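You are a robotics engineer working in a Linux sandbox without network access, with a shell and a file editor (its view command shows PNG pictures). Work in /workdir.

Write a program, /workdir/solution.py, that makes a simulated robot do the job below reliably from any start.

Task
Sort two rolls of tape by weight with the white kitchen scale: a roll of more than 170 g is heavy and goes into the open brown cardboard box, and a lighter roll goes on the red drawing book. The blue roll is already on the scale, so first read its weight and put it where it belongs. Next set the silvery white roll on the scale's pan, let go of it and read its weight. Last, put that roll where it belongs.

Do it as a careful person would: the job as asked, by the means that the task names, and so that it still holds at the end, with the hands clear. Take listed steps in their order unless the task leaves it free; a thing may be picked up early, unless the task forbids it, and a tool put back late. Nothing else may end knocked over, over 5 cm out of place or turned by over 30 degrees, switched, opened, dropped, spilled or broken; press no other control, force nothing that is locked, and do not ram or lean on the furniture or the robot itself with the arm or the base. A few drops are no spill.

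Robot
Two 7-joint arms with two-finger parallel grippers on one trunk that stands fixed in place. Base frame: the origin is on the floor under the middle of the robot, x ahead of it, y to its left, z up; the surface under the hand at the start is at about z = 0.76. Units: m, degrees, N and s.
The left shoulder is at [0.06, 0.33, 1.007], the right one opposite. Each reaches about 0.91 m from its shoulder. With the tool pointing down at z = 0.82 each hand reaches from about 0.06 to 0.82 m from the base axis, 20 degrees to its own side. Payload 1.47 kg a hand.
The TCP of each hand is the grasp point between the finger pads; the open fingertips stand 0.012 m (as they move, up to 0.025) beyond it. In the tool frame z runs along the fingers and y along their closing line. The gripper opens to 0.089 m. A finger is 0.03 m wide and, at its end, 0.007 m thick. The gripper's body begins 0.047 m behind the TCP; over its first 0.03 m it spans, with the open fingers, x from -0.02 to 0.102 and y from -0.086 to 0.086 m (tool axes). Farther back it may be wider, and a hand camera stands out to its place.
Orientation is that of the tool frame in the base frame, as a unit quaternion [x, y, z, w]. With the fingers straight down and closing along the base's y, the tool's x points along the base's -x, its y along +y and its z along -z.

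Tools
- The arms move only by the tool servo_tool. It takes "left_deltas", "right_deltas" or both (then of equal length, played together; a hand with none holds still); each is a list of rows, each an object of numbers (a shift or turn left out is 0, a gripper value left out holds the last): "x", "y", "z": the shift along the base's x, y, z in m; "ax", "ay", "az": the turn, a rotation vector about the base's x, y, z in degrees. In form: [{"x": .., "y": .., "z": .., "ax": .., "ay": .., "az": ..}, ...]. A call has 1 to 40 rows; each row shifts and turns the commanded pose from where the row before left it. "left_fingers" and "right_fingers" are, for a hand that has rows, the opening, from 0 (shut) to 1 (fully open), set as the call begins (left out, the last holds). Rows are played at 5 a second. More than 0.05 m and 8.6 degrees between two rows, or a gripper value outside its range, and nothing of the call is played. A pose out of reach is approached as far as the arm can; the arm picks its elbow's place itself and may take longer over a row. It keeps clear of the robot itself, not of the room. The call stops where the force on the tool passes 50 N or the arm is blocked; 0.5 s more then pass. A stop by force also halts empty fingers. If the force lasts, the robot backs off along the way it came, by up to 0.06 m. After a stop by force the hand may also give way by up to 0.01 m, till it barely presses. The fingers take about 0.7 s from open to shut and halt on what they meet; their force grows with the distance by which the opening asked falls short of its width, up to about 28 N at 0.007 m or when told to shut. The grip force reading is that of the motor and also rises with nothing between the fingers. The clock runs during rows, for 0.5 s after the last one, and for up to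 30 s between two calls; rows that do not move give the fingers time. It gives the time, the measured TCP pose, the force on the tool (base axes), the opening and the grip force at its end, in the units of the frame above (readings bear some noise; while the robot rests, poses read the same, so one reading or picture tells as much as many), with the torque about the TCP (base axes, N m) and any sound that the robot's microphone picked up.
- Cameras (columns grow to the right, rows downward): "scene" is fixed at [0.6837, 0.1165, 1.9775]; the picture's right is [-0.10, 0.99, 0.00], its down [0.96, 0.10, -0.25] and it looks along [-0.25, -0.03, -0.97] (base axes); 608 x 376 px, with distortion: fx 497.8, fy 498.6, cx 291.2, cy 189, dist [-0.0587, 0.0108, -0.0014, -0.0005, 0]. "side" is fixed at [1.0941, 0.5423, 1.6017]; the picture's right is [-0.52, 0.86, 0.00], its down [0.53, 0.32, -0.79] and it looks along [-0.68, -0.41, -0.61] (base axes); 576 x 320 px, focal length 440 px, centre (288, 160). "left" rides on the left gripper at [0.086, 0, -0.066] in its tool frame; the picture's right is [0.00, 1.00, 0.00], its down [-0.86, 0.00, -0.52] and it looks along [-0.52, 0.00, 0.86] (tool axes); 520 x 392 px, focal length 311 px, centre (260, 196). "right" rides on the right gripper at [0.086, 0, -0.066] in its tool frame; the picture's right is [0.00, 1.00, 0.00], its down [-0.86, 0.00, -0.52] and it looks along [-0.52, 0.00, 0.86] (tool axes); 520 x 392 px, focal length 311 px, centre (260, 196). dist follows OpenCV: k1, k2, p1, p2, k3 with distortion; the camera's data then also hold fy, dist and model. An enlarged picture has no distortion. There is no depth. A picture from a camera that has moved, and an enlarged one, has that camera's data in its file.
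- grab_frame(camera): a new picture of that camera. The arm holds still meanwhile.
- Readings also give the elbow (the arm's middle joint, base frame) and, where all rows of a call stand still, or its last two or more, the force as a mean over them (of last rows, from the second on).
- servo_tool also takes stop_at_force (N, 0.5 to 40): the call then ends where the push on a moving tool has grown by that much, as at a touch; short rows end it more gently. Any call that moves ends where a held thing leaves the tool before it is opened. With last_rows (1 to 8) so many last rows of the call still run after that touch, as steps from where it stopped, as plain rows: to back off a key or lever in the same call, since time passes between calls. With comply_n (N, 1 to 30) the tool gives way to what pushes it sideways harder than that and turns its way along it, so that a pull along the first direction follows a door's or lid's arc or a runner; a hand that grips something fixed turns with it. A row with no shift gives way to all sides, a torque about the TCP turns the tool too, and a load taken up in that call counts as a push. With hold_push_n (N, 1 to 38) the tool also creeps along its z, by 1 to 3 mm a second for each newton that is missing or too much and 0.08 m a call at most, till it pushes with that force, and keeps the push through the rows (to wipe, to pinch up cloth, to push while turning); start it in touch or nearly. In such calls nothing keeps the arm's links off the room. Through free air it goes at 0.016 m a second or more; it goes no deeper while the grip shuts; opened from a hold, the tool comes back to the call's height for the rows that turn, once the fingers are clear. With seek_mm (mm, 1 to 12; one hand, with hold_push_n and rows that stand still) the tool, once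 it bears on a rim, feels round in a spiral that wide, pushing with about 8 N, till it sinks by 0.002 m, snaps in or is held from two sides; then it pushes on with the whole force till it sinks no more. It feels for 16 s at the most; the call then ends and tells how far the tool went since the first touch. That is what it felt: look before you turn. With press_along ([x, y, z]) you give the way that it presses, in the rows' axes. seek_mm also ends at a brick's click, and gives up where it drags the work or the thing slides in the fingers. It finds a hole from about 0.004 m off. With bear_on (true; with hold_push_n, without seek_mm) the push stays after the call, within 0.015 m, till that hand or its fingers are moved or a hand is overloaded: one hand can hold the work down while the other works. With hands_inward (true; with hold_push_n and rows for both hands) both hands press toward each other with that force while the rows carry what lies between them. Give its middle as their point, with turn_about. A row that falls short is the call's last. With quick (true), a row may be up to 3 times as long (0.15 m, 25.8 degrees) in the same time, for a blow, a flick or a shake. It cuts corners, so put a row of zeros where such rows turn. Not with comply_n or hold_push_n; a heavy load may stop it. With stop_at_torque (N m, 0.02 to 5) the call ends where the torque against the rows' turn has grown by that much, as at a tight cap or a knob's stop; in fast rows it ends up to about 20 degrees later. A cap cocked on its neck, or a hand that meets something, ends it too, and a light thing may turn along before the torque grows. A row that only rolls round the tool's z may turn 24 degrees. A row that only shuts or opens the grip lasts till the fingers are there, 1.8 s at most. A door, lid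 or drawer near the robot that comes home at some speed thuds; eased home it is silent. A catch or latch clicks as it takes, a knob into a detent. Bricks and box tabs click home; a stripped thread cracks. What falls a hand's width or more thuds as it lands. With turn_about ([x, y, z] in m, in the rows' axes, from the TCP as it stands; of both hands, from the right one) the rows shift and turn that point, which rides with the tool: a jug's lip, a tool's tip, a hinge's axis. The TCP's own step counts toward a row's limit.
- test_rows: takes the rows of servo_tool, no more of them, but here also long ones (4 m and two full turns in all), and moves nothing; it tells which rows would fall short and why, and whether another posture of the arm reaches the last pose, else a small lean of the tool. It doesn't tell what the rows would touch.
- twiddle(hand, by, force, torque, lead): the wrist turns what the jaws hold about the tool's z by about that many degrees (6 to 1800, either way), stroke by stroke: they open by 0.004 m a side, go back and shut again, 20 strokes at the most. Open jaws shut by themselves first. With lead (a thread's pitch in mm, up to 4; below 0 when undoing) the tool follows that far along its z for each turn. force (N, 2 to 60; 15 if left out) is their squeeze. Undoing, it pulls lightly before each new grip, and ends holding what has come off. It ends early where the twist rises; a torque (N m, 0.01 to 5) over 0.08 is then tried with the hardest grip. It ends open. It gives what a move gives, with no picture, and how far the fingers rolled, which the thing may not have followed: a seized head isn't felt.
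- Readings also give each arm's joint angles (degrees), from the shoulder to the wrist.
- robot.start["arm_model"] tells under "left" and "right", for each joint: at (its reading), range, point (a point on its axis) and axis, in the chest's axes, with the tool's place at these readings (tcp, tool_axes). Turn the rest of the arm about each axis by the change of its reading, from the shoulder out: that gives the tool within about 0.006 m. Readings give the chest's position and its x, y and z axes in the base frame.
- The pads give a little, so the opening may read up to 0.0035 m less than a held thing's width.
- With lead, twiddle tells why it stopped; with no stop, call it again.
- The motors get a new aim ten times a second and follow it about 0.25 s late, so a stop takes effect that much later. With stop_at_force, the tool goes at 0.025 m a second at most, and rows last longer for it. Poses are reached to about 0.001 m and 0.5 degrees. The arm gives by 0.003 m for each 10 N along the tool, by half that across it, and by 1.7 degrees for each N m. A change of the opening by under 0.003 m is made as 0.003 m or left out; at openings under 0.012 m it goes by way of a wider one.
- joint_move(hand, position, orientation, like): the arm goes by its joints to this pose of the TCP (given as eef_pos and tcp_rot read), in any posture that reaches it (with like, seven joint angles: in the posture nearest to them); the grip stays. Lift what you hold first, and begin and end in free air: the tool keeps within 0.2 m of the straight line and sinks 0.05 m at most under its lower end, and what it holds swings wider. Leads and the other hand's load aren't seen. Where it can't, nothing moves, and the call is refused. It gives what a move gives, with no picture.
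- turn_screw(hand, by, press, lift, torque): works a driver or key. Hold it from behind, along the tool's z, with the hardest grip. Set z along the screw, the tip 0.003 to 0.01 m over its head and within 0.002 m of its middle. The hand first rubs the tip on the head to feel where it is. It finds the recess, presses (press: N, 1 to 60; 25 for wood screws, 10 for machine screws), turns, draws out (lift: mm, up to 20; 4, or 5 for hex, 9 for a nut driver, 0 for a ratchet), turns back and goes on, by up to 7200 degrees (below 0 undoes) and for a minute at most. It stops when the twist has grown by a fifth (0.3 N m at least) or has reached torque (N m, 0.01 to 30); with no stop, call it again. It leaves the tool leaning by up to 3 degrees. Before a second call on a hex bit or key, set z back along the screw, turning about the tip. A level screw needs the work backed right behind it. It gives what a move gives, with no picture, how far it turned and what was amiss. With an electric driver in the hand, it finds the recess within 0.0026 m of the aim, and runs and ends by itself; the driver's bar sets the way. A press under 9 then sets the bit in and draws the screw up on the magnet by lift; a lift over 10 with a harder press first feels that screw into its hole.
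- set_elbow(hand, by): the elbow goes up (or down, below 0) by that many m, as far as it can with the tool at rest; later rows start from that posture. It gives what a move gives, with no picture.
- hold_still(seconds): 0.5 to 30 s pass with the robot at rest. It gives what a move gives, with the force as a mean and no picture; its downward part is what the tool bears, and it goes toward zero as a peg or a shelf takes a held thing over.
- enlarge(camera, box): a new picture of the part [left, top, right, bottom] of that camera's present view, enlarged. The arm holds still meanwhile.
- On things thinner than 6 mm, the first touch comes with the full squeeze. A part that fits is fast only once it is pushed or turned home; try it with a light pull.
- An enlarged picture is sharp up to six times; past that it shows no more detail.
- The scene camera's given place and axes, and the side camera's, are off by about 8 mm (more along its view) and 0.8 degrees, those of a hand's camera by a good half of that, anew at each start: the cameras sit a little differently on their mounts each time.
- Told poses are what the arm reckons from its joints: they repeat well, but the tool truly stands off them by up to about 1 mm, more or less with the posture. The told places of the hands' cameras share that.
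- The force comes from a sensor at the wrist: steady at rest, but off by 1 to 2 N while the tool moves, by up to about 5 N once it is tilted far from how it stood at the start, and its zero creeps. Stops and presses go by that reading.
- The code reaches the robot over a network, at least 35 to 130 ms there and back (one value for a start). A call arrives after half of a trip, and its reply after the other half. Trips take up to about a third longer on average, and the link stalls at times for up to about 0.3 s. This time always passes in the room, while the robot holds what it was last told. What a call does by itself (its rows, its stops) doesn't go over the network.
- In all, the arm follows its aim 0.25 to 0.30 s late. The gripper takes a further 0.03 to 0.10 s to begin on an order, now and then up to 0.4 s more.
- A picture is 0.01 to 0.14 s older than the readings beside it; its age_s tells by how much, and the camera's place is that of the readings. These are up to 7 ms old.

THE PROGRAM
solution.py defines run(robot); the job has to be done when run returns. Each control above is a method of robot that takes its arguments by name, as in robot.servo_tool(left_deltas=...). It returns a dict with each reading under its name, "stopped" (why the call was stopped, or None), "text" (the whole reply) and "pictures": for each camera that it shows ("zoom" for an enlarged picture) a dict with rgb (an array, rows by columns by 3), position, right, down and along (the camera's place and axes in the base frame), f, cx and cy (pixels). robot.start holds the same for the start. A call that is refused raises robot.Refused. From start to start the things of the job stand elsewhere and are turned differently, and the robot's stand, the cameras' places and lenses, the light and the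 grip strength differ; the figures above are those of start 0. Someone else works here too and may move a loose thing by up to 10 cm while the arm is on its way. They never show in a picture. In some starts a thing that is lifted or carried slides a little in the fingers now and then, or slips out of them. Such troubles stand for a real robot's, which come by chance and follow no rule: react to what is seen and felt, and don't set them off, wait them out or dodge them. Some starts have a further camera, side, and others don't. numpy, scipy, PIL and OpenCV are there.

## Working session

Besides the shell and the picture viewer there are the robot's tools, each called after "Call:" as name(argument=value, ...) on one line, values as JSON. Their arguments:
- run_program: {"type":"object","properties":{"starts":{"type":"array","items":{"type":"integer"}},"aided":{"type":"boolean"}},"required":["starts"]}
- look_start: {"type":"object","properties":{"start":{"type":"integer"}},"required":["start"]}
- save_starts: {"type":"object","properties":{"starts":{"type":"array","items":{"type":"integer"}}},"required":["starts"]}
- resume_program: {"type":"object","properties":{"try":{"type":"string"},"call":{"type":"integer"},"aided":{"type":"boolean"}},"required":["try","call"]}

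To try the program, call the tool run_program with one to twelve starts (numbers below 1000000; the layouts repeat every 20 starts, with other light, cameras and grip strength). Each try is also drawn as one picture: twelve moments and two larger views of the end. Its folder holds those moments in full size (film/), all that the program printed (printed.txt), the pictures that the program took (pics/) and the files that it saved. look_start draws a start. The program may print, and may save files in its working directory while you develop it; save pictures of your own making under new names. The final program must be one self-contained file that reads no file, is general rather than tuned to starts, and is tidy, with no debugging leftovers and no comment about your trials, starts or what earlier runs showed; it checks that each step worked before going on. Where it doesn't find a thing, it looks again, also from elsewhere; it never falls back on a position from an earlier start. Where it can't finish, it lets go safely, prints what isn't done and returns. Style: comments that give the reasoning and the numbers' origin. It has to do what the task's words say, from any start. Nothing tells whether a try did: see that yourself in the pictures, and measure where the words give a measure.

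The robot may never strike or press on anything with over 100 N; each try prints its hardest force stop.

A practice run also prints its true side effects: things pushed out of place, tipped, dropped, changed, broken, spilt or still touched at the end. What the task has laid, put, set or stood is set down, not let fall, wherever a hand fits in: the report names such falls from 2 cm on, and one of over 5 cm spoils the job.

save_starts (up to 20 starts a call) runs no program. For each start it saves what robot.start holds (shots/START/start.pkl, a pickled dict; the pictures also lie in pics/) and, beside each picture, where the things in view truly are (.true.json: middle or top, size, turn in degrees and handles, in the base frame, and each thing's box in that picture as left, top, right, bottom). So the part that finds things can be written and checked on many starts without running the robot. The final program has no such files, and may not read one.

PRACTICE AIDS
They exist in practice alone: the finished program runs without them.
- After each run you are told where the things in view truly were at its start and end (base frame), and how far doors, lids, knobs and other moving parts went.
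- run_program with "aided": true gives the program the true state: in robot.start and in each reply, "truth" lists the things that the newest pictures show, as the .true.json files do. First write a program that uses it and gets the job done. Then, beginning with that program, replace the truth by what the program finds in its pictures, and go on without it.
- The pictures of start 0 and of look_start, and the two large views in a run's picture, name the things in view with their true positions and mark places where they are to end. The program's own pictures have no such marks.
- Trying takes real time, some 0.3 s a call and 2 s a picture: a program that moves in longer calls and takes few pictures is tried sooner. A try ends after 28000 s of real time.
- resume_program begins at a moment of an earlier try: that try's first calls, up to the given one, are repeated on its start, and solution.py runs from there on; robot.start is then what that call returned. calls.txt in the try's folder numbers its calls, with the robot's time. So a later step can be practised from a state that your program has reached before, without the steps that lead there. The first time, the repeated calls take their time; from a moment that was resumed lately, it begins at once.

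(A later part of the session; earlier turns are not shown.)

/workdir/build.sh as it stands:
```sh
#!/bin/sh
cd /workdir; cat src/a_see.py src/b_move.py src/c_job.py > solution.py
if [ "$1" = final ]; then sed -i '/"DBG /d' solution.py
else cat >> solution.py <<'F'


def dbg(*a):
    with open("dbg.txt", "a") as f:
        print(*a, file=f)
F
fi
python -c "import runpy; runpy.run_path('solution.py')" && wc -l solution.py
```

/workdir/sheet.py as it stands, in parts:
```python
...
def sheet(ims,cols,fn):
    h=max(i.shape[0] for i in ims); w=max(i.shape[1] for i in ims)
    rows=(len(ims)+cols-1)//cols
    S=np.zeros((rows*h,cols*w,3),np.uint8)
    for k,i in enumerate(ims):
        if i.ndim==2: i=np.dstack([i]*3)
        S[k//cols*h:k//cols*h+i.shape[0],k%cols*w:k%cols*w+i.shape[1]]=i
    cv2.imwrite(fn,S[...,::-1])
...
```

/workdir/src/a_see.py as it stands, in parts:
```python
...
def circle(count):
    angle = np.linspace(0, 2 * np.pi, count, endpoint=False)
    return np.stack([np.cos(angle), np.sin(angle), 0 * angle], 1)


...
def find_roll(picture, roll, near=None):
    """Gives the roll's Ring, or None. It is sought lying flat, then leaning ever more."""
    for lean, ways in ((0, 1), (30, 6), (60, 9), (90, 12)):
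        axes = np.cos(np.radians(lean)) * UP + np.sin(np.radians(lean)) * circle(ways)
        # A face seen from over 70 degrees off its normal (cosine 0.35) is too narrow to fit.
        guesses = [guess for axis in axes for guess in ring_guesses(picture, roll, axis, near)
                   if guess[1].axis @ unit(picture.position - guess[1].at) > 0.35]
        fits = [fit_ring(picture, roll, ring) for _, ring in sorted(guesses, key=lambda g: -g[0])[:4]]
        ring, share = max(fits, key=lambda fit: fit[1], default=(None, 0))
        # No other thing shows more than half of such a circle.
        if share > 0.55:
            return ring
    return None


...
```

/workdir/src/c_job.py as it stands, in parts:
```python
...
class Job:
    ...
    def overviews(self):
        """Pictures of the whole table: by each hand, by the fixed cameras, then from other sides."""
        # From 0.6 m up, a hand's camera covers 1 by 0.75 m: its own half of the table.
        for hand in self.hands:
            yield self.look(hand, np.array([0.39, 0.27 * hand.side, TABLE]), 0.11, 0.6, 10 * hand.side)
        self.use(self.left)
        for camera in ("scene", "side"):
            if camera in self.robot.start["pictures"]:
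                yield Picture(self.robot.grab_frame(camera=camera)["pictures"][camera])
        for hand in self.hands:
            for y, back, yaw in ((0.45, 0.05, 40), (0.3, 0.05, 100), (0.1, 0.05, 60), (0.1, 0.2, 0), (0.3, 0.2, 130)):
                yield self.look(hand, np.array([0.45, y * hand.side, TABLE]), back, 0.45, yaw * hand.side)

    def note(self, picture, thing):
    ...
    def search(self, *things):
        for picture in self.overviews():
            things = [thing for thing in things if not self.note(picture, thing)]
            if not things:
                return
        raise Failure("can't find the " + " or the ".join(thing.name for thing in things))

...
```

```bash
cd /workdir && python - <<'E'
import re
s=open('src/a_see.py').read()
s=s.replace("# No other thing shows more than half of such a circle.","# Over half of the circle has to show, so that no arc of another thing passes for it.")
s=re.sub(r'\btrials\b','nearby',s); s=re.sub(r'\btrial\b','guess',s)
open('src/a_see.py','w').write(s)
s=open('src/c_job.py').read()
a='''            for y, back, yaw in ((0.45, 0.05, 40), (0.3, 0.05, 100), (0.1, 0.05, 60), (0.1, 0.2, 0), (0.3, 0.2, 130)):
'''
assert a in s
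s=s.replace(a,'''            for y, back, yaw in ((0.45, 0.05, 40), (0.3, 0.05, 100), (0.1, 0.05, 60),
                                 (0.1, 0.2, 0), (0.3, 0.2, 130)):
''')
open('src/c_job.py','w').write(s)
E
./build.sh final; python - <<'E'
import ast,collections
src=open('/workdir/solution.py').read(); t=ast.parse(src)
loads=collections.Counter()
for n in ast.walk(t):
    if isinstance(n,ast.Name) and isinstance(n.ctx,ast.Load): loads[n.id]+=1
    if isinstance(n,ast.Attribute): loads[n.attr]+=1
for n in ast.walk(t):
    if isinstance(n,(ast.FunctionDef,ast.ClassDef)) and not loads[n.name] and not n.name.startswith('__'): print('unused def',n.name)
    if isinstance(n,ast.FunctionDef):
        st={m.id for m in ast.walk(n) if isinstance(m,ast.Name) and isinstance(m.ctx,ast.Store)}|{a.arg for a in n.args.args}
        ld={m.id for m in ast.walk(n) if isinstance(m,ast.Name) and isinstance(m.ctx,ast.Load)}
        if st-ld-{'_','self'}: print(n.name,'unused',st-ld-{'_','self'})
for n in t.body:
    if isinstance(n,ast.Assign):
        for m in ast.walk(n):
            if isinstance(m,ast.Name) and isinstance(m.ctx,ast.Store) and not loads[m.id]: print('unused const',m.id)
print('open(' in src, 'truth' in src, 'dbg' in src.lower(), max(map(len,src.splitlines())))
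E
sed -n '215,232p;283,300p' solution.py; cp solution.py final_v1.py
```

```text
996 solution.py
unused def run
False False False 113
def fit_stand(picture, stand, spot, stages):
    """Moves a stand's outline onto the edge of its colour, in stages of (blur, step)."""
    def total(image, guess):
        mask = silhouette(picture, stand, guess)[1]
        return cv2.mean(image, mask)[0] * cv2.countNonZero(mask)

    moves = np.vstack([np.zeros(3), np.eye(3), -np.eye(3)])
    for blur, step in stages:
        edges = sharpened(picture.maps[stand.colour], blur)
        for _ in range(12):
            # A turn of 3 degrees moves the outline about as far as a shift of 1 cm.
            nearby = [Spot(spot.at + step * move * [1, 1, 0], spot.yaw + 300 * step * move[2]) for move in moves]
            best = np.argmax([total(edges, guess) for guess in nearby])
            spot = nearby[best]
            if best == 0:
                break
    return spot

    free = distance < 0.4
    slack = max(0.0008, distance / picture.f)
    first, across = ring, ring.spokes(4)[:2]

    def posed(change):
        if not free:
            return Ring(first.at + change @ across, first.axis)
        return Ring(first.at + change[:3], unit(first.axis + change[3:] @ across / CORE))

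    def misses(change, rays):
        guess = posed(change)
        depth = (guess.at - picture.position) @ guess.axis / (rays @ guess.axis)
        # Dividing by the depth keeps the fit from shrinking its misses by nearing the camera.
        return (np.linalg.norm(picture.position + rays * depth[:, None] - guess.at, axis=1) - CORE) / depth

    change = np.zeros(5 if free else 2)
    for window in (0.011, 0.007, 0.004, 0.003):
        spokes = ring.spokes(72)
```

Call:
run_program(starts=[100,101,102,103,104,105,106,107,108,109])

```text
start 100: the program ran to its end; ended at 184 s after 105 calls; force stops 0; side effects: none; picture: runs/016_start100/film.png
truly, at the start (base frame, m): masking tape middle [0.478, -0.03, 0.79], turned -90.0 degrees; drawing book middle [0.436, -0.299, 0.765], turned -73.0 degrees; duct tape middle [0.509, 0.146, 0.784], turned -80.0 degrees; kitchen scale pan top [0.478, -0.03, 0.778], turned -90.0 degrees; open cardboard box middle [0.482, 0.427, 0.84], turned 0.0 degrees; kitchen scale tare button middle [0.374, -0.085, 0.779], slid to -0.0 (shut 0.0, open 0.002)
truly, at the end (base frame, m): masking tape middle [0.437, -0.299, 0.783], turned -131.0 degrees; drawing book middle [0.436, -0.299, 0.765], turned -73.0 degrees; duct tape middle [0.475, 0.455, 0.79], turned -61.0 degrees; kitchen scale pan top [0.478, -0.03, 0.778], turned -90.0 degrees; open cardboard box middle [0.482, 0.427, 0.84], turned 0.0 degrees
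truly, parts that move: kitchen scale tare button slides from 0 (shut) to 2 (open) mm: -0 at the start, -0 to -0 on the way, -0 at the end; first castor fork turns from 0 (shut) to 360 (open) degrees: -0 at the start, -0 to -0 on the way, -0 at the end; first castor wheel turns from 0 (shut) to 360 (open) degrees: -0 at the start, -0 to -0 on the way, -0 at the end; second castor fork turns from 0 (shut) to 360 (open) degrees: -0 at the start, -0 to -0 on the way, -0 at the end; second castor wheel turns from 0 (shut) to 360 (open) degrees: 0 at the start, 0 to 0 on the way, 0 at the end
The blue roll weighs 100 g.
The silvery roll weighs 240 g.
Both rolls are sorted.

start 101: the program ran to its end; ended at 186 s after 105 calls; force stops 0; side effects: none; picture: runs/016_start101/film.png
truly, at the start (base frame, m): masking tape middle [0.378, -0.08, 0.79], turned -90.0 degrees; drawing book middle [0.324, -0.293, 0.765], turned -92.0 degrees; duct tape middle [0.39, 0.101, 0.784], turned 40.0 degrees; kitchen scale pan top [0.378, -0.08, 0.778], turned -90.0 degrees; open cardboard box middle [0.382, 0.377, 0.84], turned 0.0 degrees; kitchen scale middle [0.36, -0.08, 0.769], turned -90.0 degrees; kitchen scale tare button middle [0.274, -0.135, 0.779], slid to -0.0 (shut 0.0, open 0.002)
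truly, at the end (base frame, m): masking tape middle [0.324, -0.295, 0.783], turned -151.0 degrees; drawing book middle [0.324, -0.293, 0.765], turned -92.0 degrees; duct tape middle [0.377, 0.406, 0.79], turned 60.0 degrees; kitchen scale pan top [0.378, -0.08, 0.778], turned -90.0 degrees; open cardboard box middle [0.382, 0.377, 0.84], turned 0.0 degrees; fan rotor middle [0.557, 0.698, 1.022], turned to -0.0 degrees (shut 0.0, open 360.0); castor fan middle [0.585, 0.747, 0.999], turned -120.0 degrees
truly, parts that move: kitchen scale tare button slides from 0 (shut) to 2 (open) mm: -0 at the start, -0 to -0 on the way, -0 at the end; fan rotor turns from 0 (shut) to 360 (open) degrees: -0 at the start, -0 to -0 on the way, -0 at the end; first castor fork turns from 0 (shut) to 360 (open) degrees: -0 at the start, -0 to -0 on the way, -0 at the end; first castor wheel turns from 0 (shut) to 360 (open) degrees: -0 at the start, -0 to -0 on the way, -0 at the end; second castor fork turns from 0 (shut) to 360 (open) degrees: -0 at the start, -0 to -0 on the way, -0 at the end; second castor wheel turns from 0 (shut) to 360 (open) degrees: 0 at the start, 0 to 0 on the way, 0 at the end
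The blue roll weighs 100 g.
The silvery roll weighs 240 g.
Both rolls are sorted.

start 102: the program ran to its end; ended at 201 s after 116 calls; force stops 0; side effects: none; picture: runs/016_start102/film.png
truly, at the start (base frame, m): masking tape middle [0.428, -0.03, 0.79], turned -90.0 degrees; drawing book middle [0.504, -0.304, 0.765], turned 2.0 degrees; duct tape middle [0.396, 0.17, 0.784], turned 21.0 degrees; kitchen scale pan top [0.428, -0.03, 0.778], turned -90.0 degrees; open cardboard box middle [0.432, 0.427, 0.84], turned 0.0 degrees; kitchen scale tare button middle [0.324, -0.085, 0.779], slid to -0.0 (shut 0.0, open 0.002); kitchen scale middle [0.41, -0.03, 0.769], turned -90.0 degrees
truly, at the end (base frame, m): masking tape middle [0.5, -0.306, 0.783], turned -135.0 degrees; drawing book middle [0.504, -0.304, 0.765], turned 2.0 degrees; duct tape middle [0.427, 0.453, 0.79], turned 58.0 degrees; kitchen scale pan top [0.428, -0.03, 0.778], turned -90.0 degrees; open cardboard box middle [0.432, 0.427, 0.84], turned 0.0 degrees; fan rotor middle [0.607, 0.748, 1.022], turned to -0.0 degrees (shut 0.0, open 360.0)
truly, parts that move: kitchen scale tare button slides from 0 (shut) to 2 (open) mm: -0 at the start, -0 to -0 on the way, -0 at the end; fan rotor turns from 0 (shut) to 360 (open) degrees: -0 at the start, -0 to -0 on the way, -0 at the end; notebook cover turns from 0 (shut) to 180 (open) degrees: -0 at the start, -0 to -0 on the way, -0 at the end; second castor fork turns from 0 (shut) to 360 (open) degrees: -0 at the start, -0 to -0 on the way, -0 at the end; second castor wheel turns from 0 (shut) to 360 (open) degrees: 0 at the start, 0 to 0 on the way, 0 at the end
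The blue roll weighs 100 g.
Trying again, as the silvery roll isn't where it was.
The silvery roll weighs 240 g.
Both rolls are sorted.

start 103: the program ran to its end; ended at 202 s after 114 calls; force stops 0; side effects: none; picture: runs/016_start103/film.png
truly, at the start (base frame, m): masking tape middle [0.378, -0.13, 0.79], turned -90.0 degrees; drawing book middle [0.346, -0.403, 0.765], turned 123.0 degrees; duct tape middle [0.387, 0.057, 0.784], turned -137.0 degrees; kitchen scale pan top [0.378, -0.13, 0.778], turned -90.0 degrees; open cardboard box middle [0.382, 0.327, 0.84], turned 0.0 degrees
truly, at the end (base frame, m): masking tape middle [0.344, -0.403, 0.783], turned -154.0 degrees; drawing book middle [0.346, -0.403, 0.765], turned 123.0 degrees; duct tape middle [0.373, 0.358, 0.79], turned -120.0 degrees; kitchen scale pan top [0.378, -0.13, 0.778], turned -90.0 degrees; open cardboard box middle [0.382, 0.327, 0.84], turned 0.0 degrees; fan rotor middle [0.557, 0.648, 1.022], turned to -0.0 degrees (shut 0.0, open 360.0); castor fan middle [0.585, 0.697, 0.999], turned -120.0 degrees
truly, parts that move: fan rotor turns from 0 (shut) to 360 (open) degrees: -0 at the start, -0 to -0 on the way, -0 at the end; kitchen scale tare button slides from 0 (shut) to 2 (open) mm: -0 at the start, -0 to -0 on the way, -0 at the end; first castor fork turns from 0 (shut) to 360 (open) degrees: -0 at the start, -0 to -0 on the way, -0 at the end; first castor wheel turns from 0 (shut) to 360 (open) degrees: -0 at the start, -0 to -0 on the way, -0 at the end; second castor fork turns from 0 (shut) to 360 (open) degrees: -0 at the start, -0 to -0 on the way, -0 at the end; second castor wheel turns from 0 (shut) to 360 (open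) degrees: 0 at the start, 0 to 0 on the way, 0 at the end
The blue roll weighs 100 g.
Trying again, as the blue roll isn't where it was.
The silvery roll weighs 240 g.
Both rolls are sorted.

start 104: the program ran to its end; ended at 184 s after 105 calls; force stops 0; side effects: none; picture: runs/016_start104/film.png
truly, at the start (base frame, m): masking tape middle [0.428, -0.03, 0.79], turned -90.0 degrees; drawing book middle [0.471, -0.279, 0.765], turned 95.0 degrees; duct tape middle [0.4, 0.156, 0.784], turned -36.0 degrees; kitchen scale pan top [0.428, -0.03, 0.778], turned -90.0 degrees; open cardboard box middle [0.432, 0.427, 0.84], turned 0.0 degrees; kitchen scale tare button middle [0.324, -0.085, 0.779], slid to -0.0 (shut 0.0, open 0.002); kitchen scale middle [0.41, -0.03, 0.769], turned -90.0 degrees
truly, at the end (base frame, m): masking tape middle [0.469, -0.276, 0.783], turned -141.0 degrees; drawing book middle [0.471, -0.279, 0.765], turned 95.0 degrees; duct tape middle [0.424, 0.456, 0.79], turned -21.0 degrees; kitchen scale pan top [0.428, -0.03, 0.778], turned -90.0 degrees; open cardboard box middle [0.432, 0.427, 0.84], turned 0.0 degrees; fan rotor middle [0.607, 0.748, 1.022], turned to -0.0 degrees (shut 0.0, open 360.0)
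truly, parts that move: kitchen scale tare button slides from 0 (shut) to 2 (open) mm: -0 at the start, -0 to -0 on the way, -0 at the end; fan rotor turns from 0 (shut) to 360 (open) degrees: -0 at the start, -0 to -0 on the way, -0 at the end; first castor fork turns from 0 (shut) to 360 (open) degrees: -0 at the start, -0 to -0 on the way, -0 at the end; first castor wheel turns from 0 (shut) to 360 (open) degrees: -0 at the start, -0 to -0 on the way, -0 at the end; second castor fork turns from 0 (shut) to 360 (open) degrees: -0 at the start, -0 to -0 on the way, -0 at the end; second castor wheel turns from 0 (shut) to 360 (open) degrees: 0 at the start, 0 to 0 on the way, 0 at the end
The blue roll weighs 100 g.
The silvery roll weighs 240 g.
Both rolls are sorted.

start 105: the program ran to its end; ended at 196 s after 105 calls; force stops 0; side effects: none; picture: runs/016_start105/film.png
truly, at the start (base frame, m): masking tape middle [0.428, -0.13, 0.79], turned -90.0 degrees; drawing book middle [0.376, -0.402, 0.765], turned 162.0 degrees; duct tape middle [0.33, 0.061, 0.784], turned 31.0 degrees; kitchen scale pan top [0.428, -0.13, 0.778], turned -90.0 degrees; open cardboard box middle [0.432, 0.327, 0.84], turned 0.0 degrees
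truly, at the end (base frame, m): masking tape middle [0.373, -0.401, 0.783], turned -150.0 degrees; drawing book middle [0.376, -0.402, 0.765], turned 162.0 degrees; duct tape middle [0.428, 0.359, 0.79], turned 52.0 degrees; kitchen scale pan top [0.428, -0.13, 0.778], turned -90.0 degrees; open cardboard box middle [0.432, 0.327, 0.84], turned 0.0 degrees; fan rotor middle [0.607, 0.648, 1.022], turned to -0.0 degrees (shut 0.0, open 360.0); castor fan middle [0.635, 0.697, 0.999], turned -120.0 degrees
truly, parts that move: fan rotor turns from 0 (shut) to 360 (open) degrees: -0 at the start, -0 to -0 on the way, -0 at the end; kitchen scale tare button slides from 0 (shut) to 2 (open) mm: -0 at the start, -0 to -0 on the way, -0 at the end; first castor fork turns from 0 (shut) to 360 (open) degrees: -0 at the start, -0 to -0 on the way, -0 at the end; first castor wheel turns from 0 (shut) to 360 (open) degrees: -0 at the start, -0 to -0 on the way, -0 at the end; second castor fork turns from 0 (shut) to 360 (open) degrees: -0 at the start, -0 to -0 on the way, -0 at the end
The blue roll weighs 100 g.
The silvery roll weighs 240 g.
Both rolls are sorted.

start 106: the program ran to its end; ended at 170 s after 103 calls; force stops 0; side effects: none; picture: runs/016_start106/film.png
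truly, at the start (base frame, m): masking tape middle [0.378, -0.13, 0.79], turned -90.0 degrees; drawing book middle [0.408, -0.366, 0.765], turned -69.0 degrees; duct tape middle [0.295, 0.087, 0.784], turned 5.0 degrees; kitchen scale pan top [0.378, -0.13, 0.778], turned -90.0 degrees; open cardboard box middle [0.382, 0.327, 0.84], turned 0.0 degrees; kitchen scale middle [0.36, -0.13, 0.769], turned -90.0 degrees; kitchen scale tare button middle [0.274, -0.185, 0.779], slid to -0.0 (shut 0.0, open 0.002)
truly, at the end (base frame, m): masking tape middle [0.408, -0.363, 0.783], turned -138.0 degrees; drawing book middle [0.408, -0.366, 0.765], turned -69.0 degrees; duct tape middle [0.378, 0.358, 0.79], turned 65.0 degrees; kitchen scale pan top [0.378, -0.13, 0.778], turned -90.0 degrees; open cardboard box middle [0.382, 0.327, 0.84], turned 0.0 degrees; fan rotor middle [0.557, 0.648, 1.022], turned to -0.0 degrees (shut 0.0, open 360.0); castor fan middle [0.585, 0.697, 0.999], turned -120.0 degrees
truly, parts that move: kitchen scale tare button slides from 0 (shut) to 2 (open) mm: -0 at the start, -0 to -0 on the way, -0 at the end; fan rotor turns from 0 (shut) to 360 (open) degrees: -0 at the start, -0 to -0 on the way, -0 at the end; first castor fork turns from 0 (shut) to 360 (open) degrees: -0 at the start, -0 to -0 on the way, -0 at the end; second castor wheel turns from 0 (shut) to 360 (open) degrees: 0 at the start, 0 to 0 on the way, 0 at the end; first castor wheel turns from 0 (shut) to 360 (open) degrees: -0 at the start, -0 to -0 on the way, -0 at the end; second castor fork turns from 0 (shut) to 360 (open) degrees: -0 at the start, -0 to -0 on the way, -0 at the end
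The blue roll weighs 100 g.
The silvery roll weighs 240 g.
Both rolls are sorted.

start 107: the program ran to its end; ended at 185 s after 105 calls; force stops 0; side effects: none; picture: runs/016_start107/film.png
truly, at the start (base frame, m): masking tape middle [0.428, -0.03, 0.79], turned -90.0 degrees; drawing book middle [0.481, -0.312, 0.765], turned -170.0 degrees; duct tape middle [0.512, 0.154, 0.784], turned 129.0 degrees; kitchen scale pan top [0.428, -0.03, 0.778], turned -90.0 degrees; open cardboard box middle [0.423, 0.436, 0.84], turned -176.0 degrees; kitchen scale tare button middle [0.324, -0.085, 0.779], slid to -0.0 (shut 0.0, open 0.002); kitchen scale middle [0.41, -0.03, 0.769], turned -90.0 degrees
truly, at the end (base frame, m): masking tape middle [0.48, -0.311, 0.783], turned -126.0 degrees; drawing book middle [0.481, -0.312, 0.765], turned -170.0 degrees; duct tape middle [0.42, 0.463, 0.79], turned -179.0 degrees; kitchen scale pan top [0.428, -0.03, 0.778], turned -90.0 degrees; open cardboard box middle [0.423, 0.436, 0.84], turned -176.0 degrees; fan rotor middle [0.607, 0.748, 1.022], turned to -0.0 degrees (shut 0.0, open 360.0); fan dial middle [0.634, 0.795, 1.195], turned to 0.0 degrees (shut 0.0, open 90.0)
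truly, parts that move: kitchen scale tare button slides from 0 (shut) to 2 (open) mm: -0 at the start, -0 to -0 on the way, -0 at the end; fan rotor turns from 0 (shut) to 360 (open) degrees: -0 at the start, -0 to -0 on the way, -0 at the end; fan dial turns from 0 (shut) to 90 (open) degrees: 0 at the start, 0 to 0 on the way, 0 at the end; first castor fork turns from 0 (shut) to 360 (open) degrees: -0 at the start, -0 to -0 on the way, -0 at the end; first castor wheel turns from 0 (shut) to 360 (open) degrees: -0 at the start, -0 to -0 on the way, -0 at the end; second castor fork turns from 0 (shut) to 360 (open) degrees: -0 at the start, -0 to -0 on the way, -0 at the end; second castor wheel turns from 0 (shut) to 360 (open) degrees: 0 at the start, 0 to 0 on the way, 0 at the end
The blue roll weighs 100 g.
The silvery roll weighs 240 g.
Both rolls are sorted.

start 108: the program ran to its end; ended at 203 s after 116 calls; force stops 0; side effects: none; picture: runs/016_start108/film.png
truly, at the start (base frame, m): masking tape middle [0.478, -0.03, 0.79], turned -90.0 degrees; drawing book middle [0.518, -0.295, 0.765], turned 110.0 degrees; duct tape middle [0.379, 0.192, 0.784], turned -70.0 degrees; kitchen scale pan top [0.478, -0.03, 0.778], turned -90.0 degrees; open cardboard box middle [0.482, 0.427, 0.84], turned 0.0 degrees; kitchen scale tare button middle [0.374, -0.085, 0.779], slid to -0.0 (shut 0.0, open 0.002); kitchen scale middle [0.46, -0.03, 0.769], turned -90.0 degrees
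truly, at the end (base frame, m): masking tape middle [0.516, -0.295, 0.783], turned -131.0 degrees; drawing book middle [0.518, -0.295, 0.765], turned 110.0 degrees; duct tape middle [0.479, 0.454, 0.79], turned -43.0 degrees; kitchen scale pan top [0.478, -0.03, 0.778], turned -90.0 degrees; open cardboard box middle [0.482, 0.427, 0.84], turned 0.0 degrees
truly, parts that move: kitchen scale tare button slides from 0 (shut) to 2 (open) mm: -0 at the start, -0 to -0 on the way, -0 at the end; second castor fork turns from 0 (shut) to 360 (open) degrees: -0 at the start, -0 to -0 on the way, -0 at the end; second castor wheel turns from 0 (shut) to 360 (open) degrees: 0 at the start, 0 to 0 on the way, 0 at the end
The blue roll weighs 100 g.
Trying again, as the silvery roll isn't where it was.
The silvery roll weighs 240 g.
Both rolls are sorted.

start 109: the program ran to its end; ended at 202 s after 116 calls; force stops 0; side effects: none; picture: runs/016_start109/film.png
truly, at the start (base frame, m): masking tape middle [0.478, -0.08, 0.79], turned -90.0 degrees; drawing book middle [0.473, -0.332, 0.765], turned -2.0 degrees; duct tape middle [0.44, 0.113, 0.784], turned 117.0 degrees; kitchen scale pan top [0.478, -0.08, 0.778], turned -90.0 degrees; open cardboard box middle [0.512, 0.391, 0.84], turned -179.0 degrees; kitchen scale tare button middle [0.374, -0.135, 0.779], slid to -0.0 (shut 0.0, open 0.002); kitchen scale middle [0.46, -0.08, 0.769], turned -90.0 degrees
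truly, at the end (base frame, m): masking tape middle [0.476, -0.331, 0.783], turned -120.0 degrees; drawing book middle [0.473, -0.332, 0.765], turned -2.0 degrees; duct tape middle [0.511, 0.422, 0.79], turned 141.0 degrees; kitchen scale pan top [0.478, -0.08, 0.778], turned -90.0 degrees; open cardboard box middle [0.512, 0.391, 0.84], turned -179.0 degrees; fan rotor middle [0.657, 0.698, 1.022], turned to -0.0 degrees (shut 0.0, open 360.0)
truly, parts that move: kitchen scale tare button slides from 0 (shut) to 2 (open) mm: -0 at the start, -0 to -0 on the way, -0 at the end; fan rotor turns from 0 (shut) to 360 (open) degrees: -0 at the start, -0 to -0 on the way, -0 at the end; first castor fork turns from 0 (shut) to 360 (open) degrees: -0 at the start, -0 to -0 on the way, -0 at the end; first castor wheel turns from 0 (shut) to 360 (open) degrees: -0 at the start, -0 to -0 on the way, -0 at the end; second castor fork turns from 0 (shut) to 360 (open) degrees: -0 at the start, -0 to -0 on the way, -0 at the end; second castor wheel turns from 0 (shut) to 360 (open) degrees: 0 at the start, 0 to 0 on the way, 0 at the end
The blue roll weighs 100 g.
Trying again, as the silvery roll isn't where it was.
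The silvery roll weighs 240 g.
Both rolls are sorted.
```

```bash
cd /workdir && ls runs/016_start100/film runs/016_start100/pics | tr '\n' ' ' | cut -c1-1200; cat > check_sheet.py <<'E'
import sys,glob,cv2,numpy as np
from sheet import sheet
ims=[]
for d in sorted(glob.glob(f'runs/{sys.argv[1]}_*')):
    z=sorted(glob.glob(d+'/pics/*zoom.png'))
    f=sorted(glob.glob(d+'/film/*'))
    import re
    def num(p): return int(re.search(r'(\d+)_',p.split('/')[-1]).group(1))
    # the hand picture just before the last enlargement, the first and last enlargements, and the end of the film
    hand=[p for p in sorted(glob.glob(d+'/pics/*.png')) if num(p)<num(z[-1]) and 'zoom' not in p][-1]
    def rd(p,s): return cv2.resize(cv2.imread(p)[...,::-1],s,interpolation=cv2.INTER_AREA)
    film=cv2.imread(d+'/film.png')[400:600,960:1280,::-1]
    row=np.hstack([np.vstack([rd(z[0],(180,100)),rd(z[-1],(180,100))]),rd(hand,(265,200)),film]).copy()
    cv2.putText(row,d.split('start')[1],(185,20),0,.7,(255,255,0),2); ims.append(row)
sheet(ims,2,'pics/check.png')
E
python check_sheet.py 016
```

```text
runs/016_start100/film: 00_0s.png 01_14s.png 02_32s.png 03_44s.png 04_59s.png 05_72s.png 06_90s.png 07_107s.png 08_122s.png 09_139s.png 10_172s.png 11_184s.png  runs/016_start100/pics: 000_left.json 000_left.png 000_right.json 000_right.png 000_scene.json 000_scene.png 000_side.json 000_side.png 003_left.json 003_left.png 007_right.json 007_right.png 010_right.json 010_right.png 011_zoom.json 011_zoom.png 013_zoom.json 013_zoom.png 017_left.json 017_left.png 020_left.json 020_left.png 022_left.json 022_left.png 026_right.json 026_right.png 029_right.json 029_right.png 031_right.json 031_right.png 034_right.json 034_right.png 036_right.json 036_right.png 038_right.json 038_right.png 041_right.json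 041_right.png 056_right.json 056_right.png 059_right.json 059_right.png 061_right.json 061_right.png 065_left.json 065_left.png 068_left.json 068_left.png 070_left.json 070_left.png 085_left.json 085_left.png 087_left.json 087_left.png 091_right.json 091_right.png 092_zoom.json 092_zoom.png 094_zoom.json 094_zoom.png 098_left.json 098_left.png 100_left.json 100_left.png 103_left.json 103_left.png 105_left.json 105_left.png 120_left.json 120_left.png 122_left.json 122_left.png 125_right.jso
```

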